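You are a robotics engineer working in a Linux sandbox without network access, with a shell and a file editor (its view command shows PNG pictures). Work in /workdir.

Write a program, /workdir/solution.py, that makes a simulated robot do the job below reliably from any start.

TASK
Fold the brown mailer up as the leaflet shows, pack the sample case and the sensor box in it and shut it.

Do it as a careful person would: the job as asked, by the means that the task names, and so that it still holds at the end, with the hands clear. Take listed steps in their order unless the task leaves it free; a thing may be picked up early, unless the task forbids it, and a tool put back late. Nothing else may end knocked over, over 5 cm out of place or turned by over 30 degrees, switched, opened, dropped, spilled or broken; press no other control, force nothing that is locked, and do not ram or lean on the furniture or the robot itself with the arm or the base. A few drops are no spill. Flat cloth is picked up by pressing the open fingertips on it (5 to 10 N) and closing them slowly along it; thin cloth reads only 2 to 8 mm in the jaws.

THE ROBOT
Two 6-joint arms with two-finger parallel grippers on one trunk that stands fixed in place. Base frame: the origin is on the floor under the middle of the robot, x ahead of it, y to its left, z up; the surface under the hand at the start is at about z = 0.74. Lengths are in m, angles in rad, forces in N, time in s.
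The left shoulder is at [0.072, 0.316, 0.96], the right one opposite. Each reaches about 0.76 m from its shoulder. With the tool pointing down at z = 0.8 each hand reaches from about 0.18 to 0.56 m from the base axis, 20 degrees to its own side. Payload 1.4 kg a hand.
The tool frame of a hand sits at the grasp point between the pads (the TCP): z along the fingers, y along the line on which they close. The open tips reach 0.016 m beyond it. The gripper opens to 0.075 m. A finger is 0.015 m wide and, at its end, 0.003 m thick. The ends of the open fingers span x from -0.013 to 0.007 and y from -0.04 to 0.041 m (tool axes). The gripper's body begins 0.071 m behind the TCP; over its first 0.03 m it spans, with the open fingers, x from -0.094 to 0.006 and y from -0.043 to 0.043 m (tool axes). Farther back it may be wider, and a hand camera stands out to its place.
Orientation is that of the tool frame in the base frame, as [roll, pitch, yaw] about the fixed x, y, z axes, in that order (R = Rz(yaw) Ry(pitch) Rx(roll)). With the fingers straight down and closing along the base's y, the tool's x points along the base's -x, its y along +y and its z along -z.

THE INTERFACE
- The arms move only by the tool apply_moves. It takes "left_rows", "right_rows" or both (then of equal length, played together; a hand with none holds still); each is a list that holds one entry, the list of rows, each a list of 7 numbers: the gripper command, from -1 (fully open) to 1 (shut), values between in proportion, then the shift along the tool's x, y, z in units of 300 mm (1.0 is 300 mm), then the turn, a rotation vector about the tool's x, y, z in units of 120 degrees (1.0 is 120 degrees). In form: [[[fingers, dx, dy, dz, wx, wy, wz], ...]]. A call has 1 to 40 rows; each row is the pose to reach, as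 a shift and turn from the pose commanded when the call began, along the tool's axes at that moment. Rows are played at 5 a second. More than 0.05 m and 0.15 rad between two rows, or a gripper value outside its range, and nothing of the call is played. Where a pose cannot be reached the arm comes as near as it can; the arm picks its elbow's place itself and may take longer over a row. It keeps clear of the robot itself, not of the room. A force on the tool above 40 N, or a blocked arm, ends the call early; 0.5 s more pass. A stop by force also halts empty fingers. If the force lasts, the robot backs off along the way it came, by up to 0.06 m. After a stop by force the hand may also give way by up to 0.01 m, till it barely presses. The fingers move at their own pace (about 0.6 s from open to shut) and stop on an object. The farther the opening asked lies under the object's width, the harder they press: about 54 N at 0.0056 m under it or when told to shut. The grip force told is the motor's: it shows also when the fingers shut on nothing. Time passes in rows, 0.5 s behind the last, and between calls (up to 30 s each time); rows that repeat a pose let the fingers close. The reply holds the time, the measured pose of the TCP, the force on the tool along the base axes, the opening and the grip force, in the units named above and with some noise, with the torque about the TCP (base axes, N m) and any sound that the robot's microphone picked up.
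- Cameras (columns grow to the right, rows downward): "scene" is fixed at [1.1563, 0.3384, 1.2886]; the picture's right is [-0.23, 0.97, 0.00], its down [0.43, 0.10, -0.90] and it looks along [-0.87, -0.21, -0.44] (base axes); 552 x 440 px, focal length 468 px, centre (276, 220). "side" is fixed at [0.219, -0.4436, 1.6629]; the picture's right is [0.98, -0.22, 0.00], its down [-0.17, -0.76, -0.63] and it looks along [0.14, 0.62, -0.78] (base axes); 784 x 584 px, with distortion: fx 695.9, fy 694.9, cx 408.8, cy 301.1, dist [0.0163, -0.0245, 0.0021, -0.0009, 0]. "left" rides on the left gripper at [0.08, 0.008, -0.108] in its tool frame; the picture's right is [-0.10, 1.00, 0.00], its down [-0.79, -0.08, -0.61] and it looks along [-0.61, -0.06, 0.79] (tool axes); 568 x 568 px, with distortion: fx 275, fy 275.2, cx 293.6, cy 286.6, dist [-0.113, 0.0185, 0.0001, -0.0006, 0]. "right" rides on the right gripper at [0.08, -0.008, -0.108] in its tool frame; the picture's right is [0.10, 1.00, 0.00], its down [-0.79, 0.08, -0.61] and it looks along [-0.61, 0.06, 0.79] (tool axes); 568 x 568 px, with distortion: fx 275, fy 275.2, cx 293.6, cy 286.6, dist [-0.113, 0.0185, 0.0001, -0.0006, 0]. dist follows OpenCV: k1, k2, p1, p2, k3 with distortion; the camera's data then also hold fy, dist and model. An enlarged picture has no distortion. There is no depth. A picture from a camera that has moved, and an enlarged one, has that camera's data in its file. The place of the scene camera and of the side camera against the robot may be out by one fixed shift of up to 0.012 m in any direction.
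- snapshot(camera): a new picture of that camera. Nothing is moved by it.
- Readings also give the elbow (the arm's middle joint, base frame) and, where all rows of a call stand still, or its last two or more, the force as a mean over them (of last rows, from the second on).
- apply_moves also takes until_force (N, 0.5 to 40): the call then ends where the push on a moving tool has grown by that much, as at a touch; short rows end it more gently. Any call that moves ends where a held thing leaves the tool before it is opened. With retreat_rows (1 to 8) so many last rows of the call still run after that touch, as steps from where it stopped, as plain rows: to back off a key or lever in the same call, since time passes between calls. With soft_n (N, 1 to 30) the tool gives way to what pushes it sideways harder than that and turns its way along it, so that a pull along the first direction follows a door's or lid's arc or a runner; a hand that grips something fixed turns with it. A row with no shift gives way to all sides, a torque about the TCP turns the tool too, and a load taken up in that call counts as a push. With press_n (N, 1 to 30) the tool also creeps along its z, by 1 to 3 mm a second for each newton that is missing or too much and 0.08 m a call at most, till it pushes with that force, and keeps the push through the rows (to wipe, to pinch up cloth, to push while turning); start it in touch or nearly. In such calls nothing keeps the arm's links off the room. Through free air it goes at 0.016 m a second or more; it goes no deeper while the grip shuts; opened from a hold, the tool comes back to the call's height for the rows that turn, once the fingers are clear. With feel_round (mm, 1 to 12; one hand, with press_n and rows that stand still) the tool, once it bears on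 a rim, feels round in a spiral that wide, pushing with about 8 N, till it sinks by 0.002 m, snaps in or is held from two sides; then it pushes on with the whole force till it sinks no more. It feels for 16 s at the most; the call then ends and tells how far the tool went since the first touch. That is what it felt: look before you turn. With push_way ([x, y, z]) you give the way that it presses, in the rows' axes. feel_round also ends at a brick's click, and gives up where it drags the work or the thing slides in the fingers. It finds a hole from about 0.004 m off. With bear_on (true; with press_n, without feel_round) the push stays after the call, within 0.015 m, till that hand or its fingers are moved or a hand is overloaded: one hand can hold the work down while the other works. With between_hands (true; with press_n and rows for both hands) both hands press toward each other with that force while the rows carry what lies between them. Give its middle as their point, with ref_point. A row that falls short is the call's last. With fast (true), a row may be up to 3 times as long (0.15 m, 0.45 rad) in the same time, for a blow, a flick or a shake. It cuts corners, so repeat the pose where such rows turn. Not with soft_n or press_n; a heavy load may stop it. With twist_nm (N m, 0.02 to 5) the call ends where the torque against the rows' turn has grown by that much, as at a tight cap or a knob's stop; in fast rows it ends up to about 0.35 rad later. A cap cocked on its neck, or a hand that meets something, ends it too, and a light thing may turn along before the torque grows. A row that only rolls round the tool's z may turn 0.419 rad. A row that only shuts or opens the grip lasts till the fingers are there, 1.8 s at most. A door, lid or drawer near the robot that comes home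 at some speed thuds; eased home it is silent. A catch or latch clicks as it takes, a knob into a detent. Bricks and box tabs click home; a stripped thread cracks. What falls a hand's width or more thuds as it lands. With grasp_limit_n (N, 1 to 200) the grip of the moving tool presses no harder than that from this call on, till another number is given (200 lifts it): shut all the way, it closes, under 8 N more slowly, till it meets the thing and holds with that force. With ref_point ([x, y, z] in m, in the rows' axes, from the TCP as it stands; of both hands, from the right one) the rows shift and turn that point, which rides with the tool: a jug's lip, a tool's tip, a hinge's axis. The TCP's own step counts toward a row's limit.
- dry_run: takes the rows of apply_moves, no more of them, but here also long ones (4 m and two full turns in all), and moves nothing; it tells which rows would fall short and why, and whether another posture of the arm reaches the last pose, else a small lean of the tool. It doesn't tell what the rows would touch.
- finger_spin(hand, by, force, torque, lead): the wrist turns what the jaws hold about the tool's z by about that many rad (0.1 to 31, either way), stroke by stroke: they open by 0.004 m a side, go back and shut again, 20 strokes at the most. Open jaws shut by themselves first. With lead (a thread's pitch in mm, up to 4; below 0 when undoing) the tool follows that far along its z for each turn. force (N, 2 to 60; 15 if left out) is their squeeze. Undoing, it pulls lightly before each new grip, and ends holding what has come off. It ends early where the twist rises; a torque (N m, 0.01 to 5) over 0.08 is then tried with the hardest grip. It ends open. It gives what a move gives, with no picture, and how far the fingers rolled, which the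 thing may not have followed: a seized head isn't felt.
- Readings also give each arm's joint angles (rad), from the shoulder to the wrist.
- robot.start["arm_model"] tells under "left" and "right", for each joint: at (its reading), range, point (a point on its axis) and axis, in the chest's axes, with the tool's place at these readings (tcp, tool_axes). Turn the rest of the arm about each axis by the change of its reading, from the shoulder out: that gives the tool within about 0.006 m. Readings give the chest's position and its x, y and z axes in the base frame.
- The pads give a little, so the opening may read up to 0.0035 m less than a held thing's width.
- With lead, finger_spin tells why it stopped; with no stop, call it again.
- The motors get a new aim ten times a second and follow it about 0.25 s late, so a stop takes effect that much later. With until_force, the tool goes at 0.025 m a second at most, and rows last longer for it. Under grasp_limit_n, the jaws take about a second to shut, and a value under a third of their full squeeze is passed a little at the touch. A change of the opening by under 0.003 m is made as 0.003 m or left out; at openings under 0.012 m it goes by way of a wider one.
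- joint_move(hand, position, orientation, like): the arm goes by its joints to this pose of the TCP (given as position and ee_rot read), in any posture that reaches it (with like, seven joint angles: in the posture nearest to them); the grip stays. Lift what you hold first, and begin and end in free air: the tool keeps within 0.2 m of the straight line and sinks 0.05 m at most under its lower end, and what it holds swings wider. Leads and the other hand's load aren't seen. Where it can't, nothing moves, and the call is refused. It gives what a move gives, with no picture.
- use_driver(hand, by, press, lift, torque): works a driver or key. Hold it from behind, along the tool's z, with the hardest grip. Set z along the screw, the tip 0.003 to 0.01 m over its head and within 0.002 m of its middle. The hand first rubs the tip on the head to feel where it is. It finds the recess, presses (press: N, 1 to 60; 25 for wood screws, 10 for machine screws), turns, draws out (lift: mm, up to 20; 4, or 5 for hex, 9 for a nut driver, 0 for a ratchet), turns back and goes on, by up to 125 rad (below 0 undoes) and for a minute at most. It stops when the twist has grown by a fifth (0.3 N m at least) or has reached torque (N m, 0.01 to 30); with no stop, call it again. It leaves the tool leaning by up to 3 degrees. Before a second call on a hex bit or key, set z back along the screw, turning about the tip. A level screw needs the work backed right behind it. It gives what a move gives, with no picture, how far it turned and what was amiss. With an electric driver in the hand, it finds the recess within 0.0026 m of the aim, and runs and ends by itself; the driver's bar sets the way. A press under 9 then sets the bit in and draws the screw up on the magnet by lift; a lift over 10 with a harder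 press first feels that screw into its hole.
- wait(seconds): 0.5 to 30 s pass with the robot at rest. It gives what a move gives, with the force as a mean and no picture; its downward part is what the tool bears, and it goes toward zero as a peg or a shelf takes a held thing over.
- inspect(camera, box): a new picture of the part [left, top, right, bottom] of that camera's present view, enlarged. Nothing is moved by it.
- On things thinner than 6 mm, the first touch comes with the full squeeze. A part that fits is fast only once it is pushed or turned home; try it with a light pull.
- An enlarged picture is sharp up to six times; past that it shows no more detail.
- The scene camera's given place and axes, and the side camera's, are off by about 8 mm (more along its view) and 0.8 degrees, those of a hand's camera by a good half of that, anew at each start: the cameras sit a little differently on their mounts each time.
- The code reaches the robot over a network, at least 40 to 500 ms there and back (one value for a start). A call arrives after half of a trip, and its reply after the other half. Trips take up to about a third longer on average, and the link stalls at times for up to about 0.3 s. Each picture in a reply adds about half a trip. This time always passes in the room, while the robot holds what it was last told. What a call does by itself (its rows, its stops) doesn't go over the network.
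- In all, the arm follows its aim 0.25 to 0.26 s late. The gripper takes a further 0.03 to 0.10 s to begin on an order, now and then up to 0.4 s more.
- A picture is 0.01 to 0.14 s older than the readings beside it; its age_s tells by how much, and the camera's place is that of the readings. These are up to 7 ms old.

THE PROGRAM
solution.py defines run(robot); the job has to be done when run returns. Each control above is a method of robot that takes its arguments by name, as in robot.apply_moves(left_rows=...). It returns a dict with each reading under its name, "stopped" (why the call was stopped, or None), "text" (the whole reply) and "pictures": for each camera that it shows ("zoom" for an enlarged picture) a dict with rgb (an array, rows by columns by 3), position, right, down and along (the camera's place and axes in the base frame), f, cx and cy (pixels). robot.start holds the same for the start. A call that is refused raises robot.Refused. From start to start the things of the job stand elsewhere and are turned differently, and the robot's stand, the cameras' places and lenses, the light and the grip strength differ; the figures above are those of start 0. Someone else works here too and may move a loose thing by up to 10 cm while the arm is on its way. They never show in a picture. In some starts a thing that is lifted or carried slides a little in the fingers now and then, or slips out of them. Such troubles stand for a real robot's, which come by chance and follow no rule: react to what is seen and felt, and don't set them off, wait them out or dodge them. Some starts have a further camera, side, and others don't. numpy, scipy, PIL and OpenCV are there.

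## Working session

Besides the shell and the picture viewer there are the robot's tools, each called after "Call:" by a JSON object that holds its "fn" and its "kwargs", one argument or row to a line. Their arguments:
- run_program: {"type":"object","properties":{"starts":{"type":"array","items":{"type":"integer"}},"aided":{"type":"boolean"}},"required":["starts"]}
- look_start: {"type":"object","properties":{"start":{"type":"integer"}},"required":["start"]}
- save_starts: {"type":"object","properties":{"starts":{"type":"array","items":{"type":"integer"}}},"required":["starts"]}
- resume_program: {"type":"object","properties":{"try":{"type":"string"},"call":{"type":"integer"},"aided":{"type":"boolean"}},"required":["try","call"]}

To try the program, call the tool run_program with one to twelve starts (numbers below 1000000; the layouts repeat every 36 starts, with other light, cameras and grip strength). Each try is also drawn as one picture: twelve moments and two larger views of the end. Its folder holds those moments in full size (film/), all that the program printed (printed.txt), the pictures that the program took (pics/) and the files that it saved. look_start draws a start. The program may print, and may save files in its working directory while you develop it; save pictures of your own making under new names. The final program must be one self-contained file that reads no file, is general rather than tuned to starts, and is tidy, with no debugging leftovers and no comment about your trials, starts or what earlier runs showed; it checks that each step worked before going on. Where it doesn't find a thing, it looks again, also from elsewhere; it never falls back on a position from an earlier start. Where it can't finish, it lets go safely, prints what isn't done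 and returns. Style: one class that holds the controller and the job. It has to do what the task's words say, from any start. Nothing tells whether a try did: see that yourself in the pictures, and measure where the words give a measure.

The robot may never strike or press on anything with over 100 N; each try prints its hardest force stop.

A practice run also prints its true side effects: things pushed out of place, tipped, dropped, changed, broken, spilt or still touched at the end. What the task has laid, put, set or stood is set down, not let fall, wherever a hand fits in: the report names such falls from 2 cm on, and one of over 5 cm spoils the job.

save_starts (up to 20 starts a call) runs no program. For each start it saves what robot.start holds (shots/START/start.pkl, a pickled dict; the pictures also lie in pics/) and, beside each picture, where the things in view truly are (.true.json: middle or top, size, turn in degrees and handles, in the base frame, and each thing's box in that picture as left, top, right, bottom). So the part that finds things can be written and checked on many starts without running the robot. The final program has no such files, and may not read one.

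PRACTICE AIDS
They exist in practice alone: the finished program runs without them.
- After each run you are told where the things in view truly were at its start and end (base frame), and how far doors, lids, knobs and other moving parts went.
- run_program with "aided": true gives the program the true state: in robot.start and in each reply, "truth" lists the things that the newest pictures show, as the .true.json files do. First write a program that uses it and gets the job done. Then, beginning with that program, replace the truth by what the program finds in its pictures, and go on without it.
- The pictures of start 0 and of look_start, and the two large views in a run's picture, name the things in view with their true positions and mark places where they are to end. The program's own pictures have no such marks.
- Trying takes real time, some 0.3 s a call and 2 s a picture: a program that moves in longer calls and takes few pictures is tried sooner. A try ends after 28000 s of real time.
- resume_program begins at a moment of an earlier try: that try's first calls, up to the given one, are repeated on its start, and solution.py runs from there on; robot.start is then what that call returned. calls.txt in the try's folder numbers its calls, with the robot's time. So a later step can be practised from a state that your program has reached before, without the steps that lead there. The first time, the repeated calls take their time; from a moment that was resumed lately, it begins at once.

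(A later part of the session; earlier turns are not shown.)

```bash
cd /workdir; cat src/a_base.py
```

```text
"""Fold the brown mailer, pack the sample case and the sensor box in it, and shut it.

Lengths are in mm and z counts from the table top. Hinge angles, yaws and leans are in degrees.
The mailer's frame lies in the middle of its floor, x to the right and y toward the lid.
A side s is +1 for the right hand or the mailer's right half, and -1 for the left.
"""
import itertools
import re

import cv2
import numpy as np

RIGHT, LEFT = 1, -1
SIDES = (RIGHT, LEFT)
NAME = {RIGHT: 'right', LEFT: 'left'}
TABLE = 740.0
X, Y, Z = np.eye(3)


# ---------------------------------------------------------------- poses

def unit(v):
    v = np.asarray(v, float)
    return v / np.linalg.norm(v, axis=-1, keepdims=True)


def spin(vector):
    """Rotation matrix of a rotation vector (rad)."""
    return cv2.Rodrigues(np.asarray(vector, float))[0]


def about(axis, degrees):
    return spin(np.radians(degrees) * np.asarray(axis, float))


def spin_of(R):
    """Rotation vector (rad) of a rotation matrix."""
    v = np.array([R[2, 1] - R[1, 2], R[0, 2] - R[2, 0], R[1, 0] - R[0, 1]]) / 2
    return v if np.trace(R) > 2.999999 else cv2.Rodrigues(np.ascontiguousarray(R))[0].ravel()


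def pose(R=np.eye(3), p=(0, 0, 0)):
    T = np.eye(4)
    T[:3, :3], T[:3, 3] = R, p
    return T


def planar(x, y, yaw, z=0):
    return pose(about(Z, yaw), (x, y, z))


def flat(T):
    """The x, y and yaw of a pose."""
    return np.r_[T[:2, 3], np.degrees(np.arctan2(T[1, 0], T[0, 0]))]


def carried(T, points):
    return np.asarray(points, float) @ T[:3, :3].T + T[:3, 3]


def between(A, B):
    """Shift and rotation vector from pose A to pose B, in A's axes."""
    return np.r_[A[:3, :3].T @ (B[:3, 3] - A[:3, 3]), spin_of(A[:3, :3].T @ B[:3, :3])]


def stepped(T, step):
    return T @ pose(spin(step[3:]), step[:3])


def frame(z, x):
    """Tool axes with the fingers along z and the camera's side as near to x as can be."""
    z = unit(z)
    x = unit(np.asarray(x, float) - z * (z @ np.asarray(x)))
    return np.column_stack([x, np.cross(z, x), z])


def lean(camera, to_x=0, to_y=0):
    """Tool axes for fingers that point down, with the wrist leaning toward +x and +y."""
    return frame(-np.r_[np.tan(np.radians([to_x, to_y])), 1], camera)


def polar(degrees):
    return np.array([np.cos(np.radians(degrees)), np.sin(np.radians(degrees))])


def grid(*ranges):
    return np.array(list(itertools.product(*ranges)), float)


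def wrapped(degrees, period=360):
    return (degrees + period / 2) % period - period / 2


# ---------------------------------------------------------------- the arms

JOINT_LOW = np.array([-2.583, -1.536, 0.035, -1.536, 0.035, -2.059])
JOINT_HIGH = np.array([3.019, 2.059, 3.054, 1.536, 3.107, 2.059])
JOINT_ZERO = np.array([0, 0, np.pi / 2, 0, np.pi / 2, 0])
JOINT_POINTS = np.array([[0, 0, 0], [20, 0, 0], [20, 0, 264], [265, 0, 324], [339, 0, 324], [339, 0, 324]])
SHOULDER = {s: np.array([60, -300 * s, 960 - TABLE]) for s in SIDES}
STIFFNESS = np.array([80, 80, 80, 10, 10, 10.0])
FRICTION = np.radians([0.28, 1.25, 0.85, 0.7, 0.75, 0.68])
OPEN = 75.0
TIP = np.array([0, 0, 16.0])

# What the motors do not read, as mean and spread: joint offsets, sag per N m, backlash, shift and
# turn of the shoulder, link lengths, shift and turn of the camera on its mount.
FLAW_MEAN = np.r_[0, 0.015, 0, 0.02, 0, 0, 0, 0.0003, 0.0002, 0.01, 0.006, 0,
                  np.radians([0.19, 0.08, 0.05, 0.08, 0.15, 0.12]), 5, 0, -4, 0, -0.023, 0, -2, -1, -3, 0, np.zeros(6)]
FLAW_SPREAD = np.r_[0.012, 0.015, 0.015, 0.045, 0.04, 0.05, 1e-5, 6e-4, 6e-4, 0.002, 0.002, 1e-5,
                    [7e-4] * 6, [7] * 3, [0.005] * 3, [2.5] * 4, [3.2] * 3, [0.006] * 3]


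def forward(s, q):
    """Tool pose, and the point and axis of each joint, at joint angles q."""
    T, points, axes = pose(p=SHOULDER[s]), [], []
    for point, axis, angle in zip(JOINT_POINTS, (s * Z, Y, Y, Y, -s * Z, s * X), q - JOINT_ZERO):
        points.append(carried(T, point))
        axes.append(T[:3, :3] @ axis)
        R = spin(axis * angle)
        T = T @ pose(R, point - R @ point)
    return T @ pose(np.column_stack([-Z, Y, X]), [505.3, 0, 280]), np.array(points), np.array(axes)


def inverse(s, T):
    """Joint angles for a tool pose, limits unheeded; beyond its reach the arm comes out straight."""
    wrist = carried(T, [-44, 0, -166.3]) - SHOULDER[s]
    azimuth = np.arctan2(wrist[1], wrist[0])
    R = spin(-azimuth * Z) @ T[:3, :3]
    swing, pitch = np.arcsin(np.clip(R[1, 2], -1, 1)), np.arctan2(-R[2, 2], R[0, 2])
    out, up = np.hypot(*wrist[:2]) - 20 - 74 * np.cos(pitch), wrist[2] + 74 * np.sin(pitch)
    span = np.hypot(out, up)
    upper = np.arctan2(out, up) - np.arccos(np.clip((264 ** 2 + span ** 2 - 245 ** 2 - 60 ** 2) / (528 * span), -1, 1))
    fore = np.arctan2(264 * np.cos(upper) - up, out - 264 * np.sin(upper)) + np.arctan2(60, 245)
    x = (spin(pitch * Y) @ spin(swing * Z)).T @ R[:, 0]
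    return np.array([s * azimuth, upper, fore - upper + np.pi / 2, pitch - fore, np.pi / 2 - s * swing,
                     s * np.arctan2(x[1], -x[2])])


def leeway(q):
    """Distance (rad) of the joint angles from their limits, and of the elbow from straight."""
    return min((q - JOINT_LOW).min(), (JOINT_HIGH - q).min(), (q[2] - 0.4) / 2)


def torques(points, axes, at, force):
    return np.cross(axes, at - points) @ force / 1000


def actual(s, flaws, q, heading, push):
    """Where the tool truly is when the motors read q, last went along `heading` and push with a force."""
    T, points, axes = forward(s, q)
    masses = np.array([1.47, 0.98, 0.46, 0.35, 0.6])
    centres = np.array([points[1:3].mean(0), points[2:4].mean(0), points[4], points[4], carried(T, [-44, 0, -100])])
    levers = np.cross(axes[:, None], centres - points[:, None])[..., 2] * np.triu(np.ones((6, 6)))[:, 1:]
    load = -9.81e-3 * levers @ masses - torques(points, axes, T[:3, 3], push)
    T, points, axes = forward(s, q + flaws[:6] + flaws[6:12] * load - flaws[12:18] * heading)
    T[:3, 3] += flaws[24:28] @ np.vstack([unit(np.diff(points[1:5], axis=0)), axes[1]]) - SHOULDER[s]
    return pose(spin(flaws[21:24]), SHOULDER[s] + flaws[18:21]) @ T


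HAND_BALLS = np.array([*np.linspace([-44, 0, -100, 29], [-44, 0, -180, 30], 5), [-86, 0, -98, 16],
                       *[[x, y, -76, 15] for x in (-84, -58, -32, -7) for y in (-30, -10, 10, 30)],
                       *np.linspace([0, 0, -124, 6], [64, 0, -124, 6], 5), [84, 0, -122, 18]])
FINGER_BALLS = np.array([[0, 1.5, 13, 3.5], [-4, 2, 4, 5], [-1, 4, -10, 7], [-18, 4, -10, 7], [-3, 7, -28, 9],
                         [-20, 7, -28, 9], [-37, 7, -28, 9], [-6, 12, -53, 13], [-30, 12, -53, 13],
                         [-55, 12, -53, 13], [-84, 12, -60, 13]])
BEAM_BALLS = grid((50, 115), range(-360, 361, 40), [835 - TABLE], [50])
LINK_BALLS, WRIST_BALLS = 15, 20


def balls(s, q, gap):
    """The arm as balls (x, y, z, radius), from the shoulder to the fingers."""
    T, (_, shoulder, elbow, wrist, swivel, _), (_, pin, *_) = forward(s, q)
    ahead, neck = spin(pin * np.arctan2(60, 245)) @ unit(wrist - elbow), unit(swivel - wrist)
    over, out = np.cross(ahead, pin), np.cross(neck, pin)
    arm = [*np.linspace(np.r_[shoulder, 40], np.r_[elbow, 35], 7), np.r_[elbow + 18 * pin, 40],
           np.r_[elbow - 18 * pin, 40], np.r_[elbow + 55 * over + 40 * ahead, 42],
           *np.linspace(np.r_[elbow + 60 * over + 80 * ahead, 30], np.r_[wrist - 40 * ahead, 30], 5),
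           np.r_[wrist + 8 * pin, 37], np.r_[wrist - 8 * pin, 37], np.r_[wrist + 20 * neck + 50 * out, 30],
           np.r_[swivel + 55 * out, 34], np.r_[swivel + 80 * out, 34]]
    finger = FINGER_BALLS + [0, gap / 2, 0, 0]
    hand = np.vstack([HAND_BALLS, finger, finger * [1, -1, 1, 1]])
    return np.vstack([arm, np.c_[carried(T, hand[:, :3]), hand[:, 3]]])


def apart(A, B):
    return np.linalg.norm(A[:, None, :3] - B[:, :3], axis=2) - A[:, 3:] - B[:, 3]


def from_body(s, arm):
    """Room between an arm's wrist and hand and the robot's beam and its own upper arm."""
    outer = arm[LINK_BALLS:]
    d = np.c_[outer[:, 0] - 160, abs(outer[:, 1]) - 450, abs(outer[:, 2] + TABLE - 835) - 42]
    beam = np.linalg.norm(np.maximum(d, 0), axis=1) + np.minimum(d.max(1), 0) - outer[:, 3]
    own = np.vstack([arm[:5], np.r_[SHOULDER[s] - 70 * Z, 50], np.r_[SHOULDER[s] - 30 * Z, 50]])
    return min(beam.min(), apart(own, arm[WRIST_BALLS:]).min())


def from_arm(A, B):
    """Room between two arms; the links must keep farther off than the hands."""
    room = apart(A, B)
    room[:LINK_BALLS] -= 30
    room[LINK_BALLS:, :LINK_BALLS] -= 30
    return room.min()


# ---------------------------------------------------------------- the mailer and its contents

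def blank():
    """The panels as (parent, point on the hinge, direction away from it, outline), lying flat."""
    def whole(half):
        return half + [(-x, y) for x, y in half[::-1] if x]

    panels = {
        'floor': (None, (0, 0), (0, 1), whole([(108.3, -66.5), (108.3, 66.5)])),
        'front': ('floor', (0, -66.5), (0, -1), whole([(105, -66.5), (105, -130), (10, -130), (7.2, -122.5),
                                                       (0, -119.5)])),
        'back': ('floor', (0, 66.5), (0, 1), whole([(105, 66.5), (105, 131.4)])),
        'lid': ('back', (0, 131.4), (0, 1), whole([(97, 131.4), (97, 261.3)])),
        'flap': ('lid', (0, 261.3), (0, 1), whole([(92.3, 261.3), (92.3, 299), (90.5, 308), (84, 316), (72, 319.5)]))}
    ear = [(105, 69), (163, 69.5), (167, 73.5), (167, 112), (141.5, 126), (105, 127.5)]
    inner = [(180, 63.3), (242, 60.3), (242, 47), (245, 46), (245, 24), (242, 23)]
    for s in SIDES:
        for name, parent, hinge, outline in (
                ('front ear', 'front', 105, [(x, -y) for x, y in ear]), ('back ear', 'back', 105, ear),
                ('outer', 'floor', 108.3, [(108.3, 67.3), (173.2, 67.3), (173.2, -67.3), (108.3, -67.3)]),
                ('ridge', ('outer', s), 173.2, [(173.2, 63.3), (180, 63.3), (180, -63.3), (173.2, -63.3)]),
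                ('inner', ('ridge', s), 180, inner + [(x, -y) for x, y in inner[::-1]]),
                ('wing', 'lid', 97, [(97, 133), (117, 139.5), (135, 160), (152.5, 188), (152.5, 234.5), (97, 253.5)])):
            panels[name, s] = (parent, (s * hinge, 0), (s, 0), [(s * x, y) for x, y in outline])
    return panels


CARD = 3.0
PANELS = blank()
HINGES = list(PANELS)[1:]
ITEMS = {'sample case': (120, 56, 15.0), 'sensor box': (100, 45, 20.0)}
BODIES = [*PANELS, *ITEMS]
# The scene is one vector: the mailer's x, y and yaw, its hinge angles, and each item's x, y, yaw and z.
SLOT = {'mailer': slice(0, 3), **{h: 3 + i for i, h in enumerate(HINGES)},
        **{item: slice(3 + len(HINGES) + 4 * i, 7 + len(HINGES) + 4 * i) for i, item in enumerate(ITEMS)}}
SCENE_SIZE = 3 + len(HINGES) + 4 * len(ITEMS)


def folded(name, angles):
    """Pose of a panel in the mailer's frame at the given hinge angles (flat where none is given)."""
    parent = PANELS[name][0]
    return np.eye(4) if parent is None else folded(parent, angles) @ hinged(name, angles.get(name, 0))


def side_wall(s, outer, fold):
    """Hinge angles of a side wall whose ridge and inner half are folded alike."""
    return {('outer', s): outer, ('ridge', s): fold, ('inner', s): fold}


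def hinged(name, angle):
    _, (x, y), (u, v), _ = PANELS[name]
    R, pivot = about((v, -u, 0), angle), np.array([x, y, CARD / 2])
    return pose(R, pivot - R @ pivot)


def placed(scene):
    """Poses of all bodies in the base frame."""
    poses = {'floor': planar(*scene[:3])}
    for name in HINGES:
        poses[name] = poses[PANELS[name][0]] @ hinged(name, scene[SLOT[name]])
    return np.array([*poses.values(), *[planar(*scene[SLOT[item]]) for item in ITEMS]])


def solids():
    """Each body as a convex set of planes, and points along its edges (body, point, way, shift to the other face)."""
    planes, edges = np.tile([0, 0, 1, -1e3], (len(BODIES), 14, 1)), []

    def trace(body, corners, z, across):
        for a, b in zip(corners[:-1], corners[1:]):
            n = int(round(np.linalg.norm(b - a) / 5))
            edges.extend([body, *(a + (b - a) * (k + 0.5) / n), z, *unit(b - a), 0, across] for k in range(n))

    for body, name in enumerate(BODIES):
        if name in ITEMS:
            outline, height = np.array([[1, 1], [-1, 1], [-1, -1], [1, -1]]) * ITEMS[name][:2] / 2, ITEMS[name][2]
        else:
            outline, height = np.array(PANELS[name][3], float), CARD
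        hull = cv2.convexHull(outline.astype('f4'))[:, 0].astype(float)
        normals = unit((np.roll(hull, -1, 0) - hull) @ [[0, -1], [1, 0]])
        planes[body, :len(hull) + 2] = [[0, 0, -1, 0], [0, 0, 1, -height],
                                        *np.c_[normals, 0 * hull[:, 0], -(normals * hull).sum(1)]]
        for z in (0, height):
            trace(body, np.vstack([outline, outline[:1]]), z, height - 2 * z)
        if name in HINGES:
            _, point, away, _ = PANELS[name]
            trace(body, outline[abs((outline - point) @ away) < 0.1] + np.multiply(away, CARD / 2), CARD, -CARD)
    return planes, np.array(edges)


PLANES, EDGES = solids()
OUTLINE = EDGES[(EDGES[:, 0] < len(PANELS)) & (EDGES[:, 3] == 0), 1:4][::4]
PIVOT = np.array([0, 60, 0])
RIM = np.array([(s * x, y, s * u, v) for s in SIDES for x, y, u, v in (
    (40, -130, 0, -1), (85, -130, 0, -1), (220, -61, 0, -1), (245, -35, 1, 0), (245, 35, 1, 0), (220, 61, 0, 1),
    (152.5, 210, 1, 0), (92.3, 285, 1, 0), (55, 319.5, 0, 1))])
WINGS = [('wing', s) for s in SIDES]
TOP = ['lid', 'flap', *WINGS]
EARS = [(name, s) for s in SIDES for name in ('back ear', 'front ear')]
TRAY = {'front': 89.3, 'back': 89.3, **dict.fromkeys(EARS, 89.6),
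        **{(name, s): angle for s in SIDES for name, angle in (('outer', 89.6), ('ridge', 94), ('inner', 86))}}
FOLDS = [*[[{name: angle} for angle in range(0, 91, 18)] for name in ('front', 'back')],
         *[[side_wall(s, *angles) for angles in ((0, 0), (23, 0), (46, 4), (48, 27), (48, 54), (90, 90))] for s in SIDES],
         *[[{name: angle} for angle in range(0, 91, 18)] for name in TOP + EARS]]
# Panels that are creased while the blank lies flat: a point on the hinge, how far out the edge is,
# the radius, tilt and end of the finger's sweep, the push on the edge, and the angle that the panel springs back to.
CREASES = {(name, s): (np.array([s * x, y, 0]), *stroke) for s in SIDES for name, x, y, stroke in (
    ('back ear', 105, 92, (62, 48, 25, 135, 6.5, 66)), ('front ear', 105, -92, (62, 48, 25, 135, 6.5, 66)),
    ('outer', 108, 0, (134, 108, 40, 112, 8, 46)))}


def footprint(item, T):
    """The x and y of the corners of an item at a pose, and of the middles of its long sides."""
    return carried(T, grid((-1, 0, 1), (-1, 1), [0]) * ITEMS[item] / 2)[:, :2]


def from_things(arm, poses):
    """Room between the balls of an arm and each body."""
    local = np.einsum('bij,bni->bnj', poses[:, :3, :3], arm[:, :3] - poses[:, None, :3, 3])
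    d = local @ PLANES[..., :3].transpose(0, 2, 1) + PLANES[:, None, :, 3]
    faces, rim = d[..., :2].max(2), d[..., 2:].max(2)
    return (np.hypot(np.maximum(faces, 0), np.maximum(rim, 0)) - arm[:, 3]).min(1)
```

```bash
cd /workdir; cat src/c_ctl.py
```

```text
# ---------------------------------------------------------------- the robot at work

FLAWS = {RIGHT: slice(0, 34), LEFT: slice(34, 68)}
SCENE = slice(68, 68 + SCENE_SIZE)
TOWARD_ROBOT = -Y
NO_PUSH = np.zeros(3)
NUDGED, SHOVED = np.array([4, 4, 1.5]), np.array([20, 20, 5])


class Packer:
    """Drives the two arms, tracks the mailer through the hand cameras and does the job."""

    def __init__(self, robot):
        self.robot, self.reply = robot, robot.start
        self.state = np.r_[FLAW_MEAN, FLAW_MEAN, np.zeros(SCENE_SIZE)]
        self.cov = np.diag(np.r_[FLAW_SPREAD, FLAW_SPREAD, np.full(SCENE_SIZE, 0.01)] ** 2)
        self.sent = {s: self.read_pose(s) for s in SIDES}
        self.mount = {s: np.linalg.inv(self.sent[s]) @ mounted(self.reply['pictures'][NAME[s]]) for s in SIDES}
        self.joints = {s: self.read_joints(s) for s in SIDES}
        self.gap = {s: self.read_gap(s) for s in SIDES}
        self.heading = {s: np.zeros(6) for s in SIDES}
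        self.push = {s: NO_PUSH for s in SIDES}
        self.trim = {s: np.zeros(3) for s in SIDES}
        self.adrift, self.locked, self.grey, self.heard = set(), set(), {}, ''
        for item in ITEMS:
            self.forget(item)

    # ------------------------------------------------------------ readings and what is believed

    def read_pose(self, s):
        roll, pitch, yaw = self.reply[NAME[s] + '_ee_rot']
        return pose(spin(yaw * Z) @ spin(pitch * Y) @ spin(roll * X),
                    1000 * np.array(self.reply[NAME[s] + '_position']) - TABLE * Z)

    def read_joints(self, s):
        return np.delete(self.reply[NAME[s] + '_joint angles'], 2)

    def read_gap(self, s):
        return 1000 * self.reply[NAME[s] + '_finger_gap']

    def stance(self, s):
        """An arm's joint readings, the way that they last went, and the hand's push."""
        q = self.read_joints(s)
        return q, np.tanh((inverse(s, self.sent[s]) - q) / 0.004), self.push[s]

    def tool(self, s):
        """Where the tool is."""
        return actual(s, self.state[FLAWS[s]], *self.stance(s))

    def aim(self, s):
        """Where the tool is meant to be."""
        return pose(p=-self.trim[s]) @ actual(s, self.state[FLAWS[s]], self.joints[s], self.heading[s], self.push[s])

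    def fingertip(self, s):
        """Where the point between the fingertips is, in the mailer's frame."""
        return carried(np.linalg.inv(self.box) @ self.tool(s), TIP)

    def lag(self, s):
        """How far the fingertips are from where they are meant to be, in the mailer's axes."""
        return self.fingertip(s) - carried(np.linalg.inv(self.box) @ self.aim(s), TIP)

    def camera(self, picture, flaws=None):
        """Where the camera was when it took a picture."""
        s = picture['hand']
        flaws = self.state[FLAWS[s]] if flaws is None else flaws
        return actual(s, flaws, *picture['stance']) @ stepped(self.mount[s], flaws[28:])

    @property
    def scene(self):
        return self.state[SCENE]

    @property
    def box(self):
        return planar(*self.scene[:3])

    def value(self, name):
        return self.scene[SLOT[name]].copy()

    def believe(self, name, value, spread):
        """Start afresh on a hinge angle or a thing's place."""
        index = np.atleast_1d(np.arange(len(self.state))[SCENE][SLOT[name]])
        self.cov[index] = self.cov[:, index] = 0
        self.state[index], self.cov[index, index] = value, np.square(spread)

    def doubt(self, name, spread):
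        index = np.arange(len(self.state))[SCENE][SLOT[name]]
        self.cov[index, index] += np.square(spread)

    def expect(self, angles, spread=7):
        for name, angle in angles.items():
            self.believe(name, angle, spread)

    def forget(self, item):
        self.believe(item, (-2000, 0, 0, -2000), 0.01)

    # ------------------------------------------------------------ moving

    def posture(self, s, T, heading=np.zeros(6), push=NO_PUSH):
        """The joint readings at which the tool truly has pose T."""
        asked = T
        for _ in range(2):
            q = inverse(s, asked)
            asked = forward(s, q)[0] @ np.linalg.inv(actual(s, self.state[FLAWS[s]], q, heading, push)) @ T
        return inverse(s, asked)

    def strained(self, s, waypoint, push):
        """The waypoint at which the motors must aim for the hand to push with a force at the given one."""
        q = self.posture(s, waypoint[0])
        T, points, axes = forward(s, q)
        q = q + torques(points, axes, T[:3, 3], push) / STIFFNESS
        return actual(s, self.state[FLAWS[s]], q, np.zeros(6), NO_PUSH), waypoint[1]

    def room(self, s, q, gap):
        """Least room between an arm at joint angles q and the robot or the table."""
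        arm = balls(s, q, gap)
        return min(from_body(s, arm), from_arm(arm, balls(-s, self.joints[-s], self.gap[-s])))

    def reachable(self, s, T, gap, slack=0.04):
        q = self.posture(s, T)
        return leeway(q) > slack and self.room(s, q, gap) > 14

    def spare(self, ways):
        """Least room that the hands have at their waypoints: to the joints' limits, the robot and each other."""
        arms, least = {s: [] for s in SIDES}, np.inf
        for s, way in ways.items():
            for T, gap in way:
                q = self.posture(s, T)
                arms[s].append(balls(s, q, gap))
                least = min(least, 300 * leeway(q), from_body(s, arms[s][-1]))
                if least < 0:
                    return least
        return min([least, *itertools.starmap(from_arm, itertools.product(*arms.values()))])

    def choose(self, variants, ways, enough=24):
        """The first variant whose waypoints have room enough, else the roomiest, else None."""
        best, most = None, 6
        for variant in variants:
            spare = self.spare(ways(variant))
            if spare > most:
                best, most = variant, spare
            if most > enough:
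                break
        self.note('choose',most) if most<15 and best is not None and self.tell else 0
        return best

    def headroom(self, s, q, gap):
        """Least room between an arm and anything known."""
        arm = balls(s, q, gap)
        arm[:, :3] = carried(actual(s, self.state[FLAWS[s]], q, np.zeros(6), NO_PUSH) @ np.linalg.inv(forward(s, q)[0]),
                             arm[:, :3])
        return min(self.room(s, q, gap), (arm[:, 2] - arm[:, 3]).min(), from_things(arm, placed(self.scene)).min())

    def move(self, ways, push=None, step=20, turn=5, hold=1, **options):
        """Lead the hands through their waypoints (tool pose, gap), `step` mm and `turn` degrees a row at most.

        The joints are soft, so each row is sent ahead of its pose by the joints' friction and by
        what makes the hand push with the force (N, in the mailer's axes) given for it.
        """
        count, here = max(map(len, ways.values())), {s: self.aim(s) for s in ways}
        paths = {s: [] for s in ways}
        for k in range(count):
            goals = {s: way[min(k, len(way) - 1)] for s, way in ways.items()}
            legs = {s: between(here[s], goals[s][0]) for s in ways}
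            n = int(max(max(np.linalg.norm(d[:3]) / step, np.degrees(np.linalg.norm(d[3:])) / turn)
                        for d in legs.values())) + 1
            for s, (T, gap) in goals.items():
                paths[s] += [(stepped(here[s], legs[s] * j / n), gap) for j in range(1, n + 1)]
                here[s] = T
        rows = {s: [] for s in ways}
        for s, path in paths.items():
            before = self.push[s]
            after = self.box[:3, :3] @ push[s] if push and push.get(s) is not None else before
            for k, (T, gap) in enumerate(path + path[-1:] * hold):
                self.push[s] = before + (after - before) * min(1, (k + 1) / min(3, len(path) + hold))
                q = self.posture(s, pose(p=self.trim[s]) @ T, self.heading[s], self.push[s])
                q = np.clip(q, JOINT_LOW + 0.01, JOINT_HIGH - 0.01)
                self.heading[s] = np.clip(self.heading[s] + (q - self.joints[s]) / 0.004, -1, 1)
                self.joints[s] = q
                nominal, points, axes = forward(s, q)
                q = q + self.heading[s] * FRICTION + torques(points, axes, nominal[:3, 3], self.push[s]) / STIFFNESS
                rows[s].append((forward(s, np.clip(q, JOINT_LOW + 0.008, JOINT_HIGH - 0.008))[0], gap))
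        self.play(rows, options)

    def play(self, rows, options):
        """Send poses as rows, split as the robot asks.

        A call ends where the fingers come off something, which makes both hands go slack; they then go on.
        """
        rows = {s: list(way) for s, way in rows.items()}
        while rows[min(rows)]:
            here, batch, done = dict(self.sent), {s: [] for s in rows}, []
            for k in range(len(rows[min(rows)])):
                legs = {s: between(here[s], way[k][0]) for s, way in rows.items()}
                n = int(max(max(np.linalg.norm(d[:3]) / 48, np.linalg.norm(d[3:]) / 0.145) for d in legs.values())) + 1
                if len(done) + n > 40:
                    break
                done += [k] * (n - 1) + [k + 1]
                for s, way in rows.items():
                    for j in range(1, n + 1):
                        d = between(self.sent[s], stepped(here[s], legs[s] * j / n))
                        batch[s].append(np.r_[1 - 2 * way[k][1] / OPEN, d[:3] / 300, d[3:] / np.radians(120)].tolist())
                    here[s] = way[k][0]
            self.reply = self.robot.apply_moves(**{NAME[s] + '_rows': [batch[s]] for s in rows}, **options)
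            text, stopped = self.reply['text'], self.reply['stopped']
            self.heard += ''.join(re.findall('heard:.*', text))
            row = re.search(r'stopped in row (\d+)', text)
            played = max(1, done[min(int(row[1]), len(done)) - 1]) if stopped and row else done[-1]
            for s, way in rows.items():
                self.sent[s], self.gap[s] = here[s], way[played - 1][1]
                del way[:min(played, len(way) - 1) if stopped else played]
                if f'{NAME[s]} hand out of reach' in text:
                    self.adrift.add(s)
            options = {}
            if stopped:
                rows = {s: rows.get(s) or [(self.sent[s], self.gap[s])] * len(rows[-s]) for s in SIDES}
                self.sent = {s: self.read_pose(s) for s in SIDES}
                if 'left the tool' not in text:
                    self.joints, self.push = {s: self.read_joints(s) for s in SIDES}, dict.fromkeys(SIDES, NO_PUSH)
                    raise RuntimeError('a hand met something: ' + str(stopped))

    def go(self, s, *way, push=None, **options):
        self.move({s: way}, {s: push}, **options)

    def at(self, point, R, gap, tip=TIP):
        """The waypoint that has the tool's point `tip` at a point of the mailer's frame, with the tool's axes R."""
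        return self.box @ pose(R, np.asarray(point, float) - R @ tip), gap

    def pinching(self, panel, angles, point, way, camera, gap=0, back=0):
        """The waypoint with the fingertips either side of a point of a panel, the fingers along `way` in its plane."""
        T = folded(panel, angles)
        R = T[:3, :3] @ frame((*way, 0), (*camera, 0))
        return self.at(carried(T, (*point, CARD / 2)) - back * R[:, 2], R, gap)

    def shifted(self, waypoint, shift, back=0):
        """A waypoint shifted in the mailer's axes, and drawn back along the fingers."""
        return pose(p=self.box[:3, :3] @ shift) @ waypoint[0] @ pose(p=-back * Z), waypoint[1]

    def by(self, s, shift=(0, 0, 0), gap=None, back=0):
        return self.shifted((self.aim(s), self.gap[s] if gap is None else gap), shift, back)

    def settle(self, s, axes=(1, 1, 1)):
        """Make up for what friction has left of the way to the present waypoint."""
        for _ in range(3):
            lag, waypoint = self.lag(s) * axes, self.by(s)
            if np.linalg.norm(lag) > 1.3:
                self.trim[s] = np.clip(self.trim[s] - self.box[:3, :3] @ lag, -8, 8)
                self.go(s, waypoint, hold=2)

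    def press(self, s, push, hold=3):
        self.go(s, self.by(s), push=push, hold=hold)

    def grip(self, s, gap, hold=3, push=None, **options):
        self.go(s, self.by(s, gap=gap), push=push, hold=hold, **options)

    def route(self, s, goal, gap):
        """Joint angles along the roomiest short way to a posture, and the room that it lacks."""
        start, wide = self.joints[s], max(gap, self.gap[s])
        wanted = min(18, self.headroom(s, start, wide) - 2, self.headroom(s, goal, wide) - 2)
        rest = self.posture(s, self.rest(s)[0])

        def raised(q, height):
            q = np.clip(inverse(s, pose(p=height * Z) @ forward(s, q)[0]), JOINT_LOW + 0.03, JOINT_HIGH - 0.03)
            return q if leeway(q) > 0 else rest

        tried = []
        for vias in ([], [raised(start, 50)], [raised(goal, 50)], [raised(start, 60), raised(goal, 60)],
                     [raised(start, 130), raised(goal, 130)], [rest], [raised(start, 70), rest, raised(goal, 70)]):
            stops = [start, *vias, goal]
            path = [q for a, b in zip(stops[:-1], stops[1:])
                    for q in np.linspace(a, b, int(abs((b - a) * [15, 15, 15, 11, 11, 9]).max()) + 2)[1:]]
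            tried.append((path, max(0, wanted - min(self.headroom(s, q, wide) for q in path))))
            if not tried[-1][1]:
                break
        return min(tried, key=lambda entry: entry[1])

    def travel(self, s, waypoint, *then, step=45, **options):
        """Go through free air to a waypoint, and straight on through any further ones."""
        (T, gap), self.trim[s] = waypoint, np.zeros(3)
        path, _ = self.route(s, np.clip(self.posture(s, T), JOINT_LOW + 0.01, JOINT_HIGH - 0.01), gap)
        way = [(actual(s, self.state[FLAWS[s]], q, np.zeros(6), NO_PUSH), gap) for q in path[:-1]]
        self.go(s, *way, waypoint, *then, push=NO_PUSH, step=step, turn=8, **options)
        if s in self.adrift:
            self.aim_anew(s)

    def aim_anew(self, s):
        """After a pose that it could not reach, tell the robot outright where the hand belongs."""
        R, p = self.sent[s][:3, :3], self.sent[s][:3, 3]
        angles = np.arctan2(R[2, 1], R[2, 2]), -np.arcsin(R[2, 0]), np.arctan2(R[1, 0], R[0, 0])
        try:
            self.reply = self.robot.joint_move(hand=NAME[s], position=((p + TABLE * Z) / 1000).tolist(),
                                               orientation=list(map(float, angles)))
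            self.adrift.remove(s)
        except self.robot.Refused:
            self.sent[s] = self.read_pose(s)

    def approach(self, goals):
        """Take both hands through free air to their waypoints, one after the other."""
        def room(s):
            return self.room(s, self.posture(s, goals[s][0]), goals[s][1])

        first = max(SIDES, key=room)
        if room(first) < 20:
            self.retire(-first)
        for s in (first, -first):
            self.travel(s, goals[s])

    def viewpoint(self, s, eye, target, roll=0, gap=OPEN):
        """The waypoint at which the hand's camera is at `eye` and has `target` in the free part of its picture."""
        sight = np.subtract(target, eye)
        R = frame(sight, about(Z, roll) @ ((SHOULDER[s] - eye) * [1, 1, 0])) @ about(Y, 12)
        return pose(R, eye - R @ self.mount[s][:3, 3]), gap

    def rest(self, s, gap=OPEN):
        return self.viewpoint(s, np.array([290, -330 * s, 330]), (390, -190 * s, 0), gap=gap)

    def retire(self, s):
        self.travel(s, self.rest(s, self.gap[s]))

    # ------------------------------------------------------------ looking

    def shoot(self, s):
        """A picture from a hand's camera, with the arms masked out."""
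        picture = dict(self.robot.snapshot(camera=NAME[s])['pictures'][NAME[s]], hand=s, stance=self.stance(s))
        if s not in self.grey:
            light = picture['rgb'][::3, ::3].reshape(-1, 3) + 40.0
            self.grey[s] = np.median(np.log(light[:, :2] / light[:, 1:]), 0).astype('f4')
        arms = []
        for t in SIDES:
            arms.append(balls(t, self.read_joints(t), self.read_gap(t)))
            arms[-1][:, :3] = carried(self.tool(t) @ np.linalg.inv(self.read_pose(t)), arms[-1][:, :3])
        develop(picture, self.camera(picture), np.vstack([*arms, BEAM_BALLS]), self.grey[s])
        colours(picture, self.camera(picture))
        return picture

    def views(self, pictures):
        return [(picture, self.camera(picture)) for picture in pictures]

    def sensitivity(self, s, measure):
        """How a measure, given as a function of one arm's flaws, changes with the whole state."""
        flaws, slope = self.state[FLAWS[s]], np.zeros((len(measure(self.state[FLAWS[s]])), len(self.state)))
        slope[:, FLAWS[s]] = np.transpose([(measure(flaws + d) - measure(flaws - d)) / (2 * d.sum())
                                           for d in np.diag(FLAW_SPREAD / 10)])
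        return slope

    def uncertainty(self, picture):
        """How a picture's camera and the scene depend on the state, and their covariance."""
        camera = self.camera(picture)
        slope = np.vstack([self.sensitivity(picture['hand'], lambda flaws: between(camera, self.camera(picture, flaws))),
                           np.eye(len(self.state))[SCENE]])
        wobble = np.r_[[0.8] * 3, [0.004] * 3, np.zeros(SCENE_SIZE)] * (1 + np.linalg.norm(picture['stance'][2]) / 8)
        return slope, slope @ self.cov @ slope.T + np.diag(wobble ** 2)

    def guessed(self, angles):
        scene = self.scene.copy()
        scene[[SLOT[name] for name in angles]] = list(angles.values())
        return scene

    def refold(self, pictures, places):
        """Try the mailer at some places, then each loose fold at all its angles, and keep what fits the pictures best."""
        def fitted(guess, place=None):
            scene = self.guessed(guess)
            scene[:3] = scene[:3] if place is None else place
            scores, changes, *_ = zip(*[fit(picture, camera, scene, doubt) for picture, camera, doubt in views])
            index = [0, 1, 2, *[SLOT[name] for name in guess]]
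            scene[index] += np.mean(changes, 0)[6:][index]
            return sum(scores), scene

        self.expect({name: self.value(name) for name in HINGES if name not in self.locked}, 6)
        self.believe('mailer', self.value('mailer'), SHOVED / 2)
        views = [(picture, self.camera(picture), self.uncertainty(picture)[1]) for picture in pictures]
        self.state[SCENE] = max((fitted({}, place) for place in places), key=lambda entry: entry[0])[1]
        for guesses in 2 * [guesses for guesses in FOLDS if not self.locked & set(guesses[0])]:
            kept, scene = fitted({name: self.value(name) for name in guesses[0]})
            self.state[SCENE] = max((kept + 3, scene), *map(fitted, guesses), key=lambda entry: entry[0])[1]

    def look(self, s, *guesses, picture=None):
        """Fit the scene to a new picture, starting from each guess at some angles, and take up what it tells.

        Gives for each body the share of its edges found, or None where too little of it was in view.
        """
        picture = picture or self.shoot(s)
        for name in HINGES:
            self.doubt(name, 4 if 10 < self.value(name) < 82 else 0)
        camera, (slope, doubt), fits = self.camera(picture), self.uncertainty(picture), []
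        for guess, moved in itertools.product(guesses or [{}], (False, True)):
            scene, wider = self.guessed(guess), doubt.copy()
            wider[6:9, 6:9] += moved * np.diag(np.square(SHOVED))
            score, *result = fit(picture, camera, scene, wider)
            fits.append((score - moved * (4 + 0.1 * abs(score)), moved, scene, wider, *result))
        _, moved, scene, doubt, change, left, shown, quality = max(fits, key=lambda entry: entry[0])
        found = shown @ quality / max(shown.sum(), 1)
        if found > 0.45:
            self.doubt('mailer', moved * SHOVED)
            gain = self.cov @ np.linalg.solve(doubt, slope).T
            self.state[SCENE] = scene
            self.state += gain @ change
            self.cov -= gain @ (doubt - left) @ gain.T
            self.cov = (self.cov + self.cov.T) / 2
        seen = {name: share if amount > 6 and found > 0.45 else None for name, amount, share in zip(BODIES, shown, quality)}
        seen['mailer'] = shown[:len(PANELS)] @ quality[:len(PANELS)] / max(shown[:len(PANELS)].sum(), 40)
        return seen

    def find_fingertips(self, s, picture):
        """Learn how the camera sits on the hand from where the open fingertips show."""
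        found = 0
        for finger in SIDES:
            tip = np.array([[6, finger * (self.read_gap(s) / 2 + 1.2), 15.7]])

            def pixel(flaws):
                return pixels(picture, stepped(self.mount[s], flaws[28:]), tip)[0]

            expected = pixel(self.state[FLAWS[s]])
            seen = apex(picture, expected)
            if seen is not None:
                slope = self.sensitivity(s, pixel)
                spread = slope @ self.cov @ slope.T + 0.7 ** 2 * np.eye(2)
                if (seen - expected) @ np.linalg.solve(spread, seen - expected) < 25:
                    gain = self.cov @ np.linalg.solve(spread, slope).T
                    self.state += gain @ (seen - expected)
                    self.cov -= gain @ spread @ gain.T
                    found += 1
        return found
```

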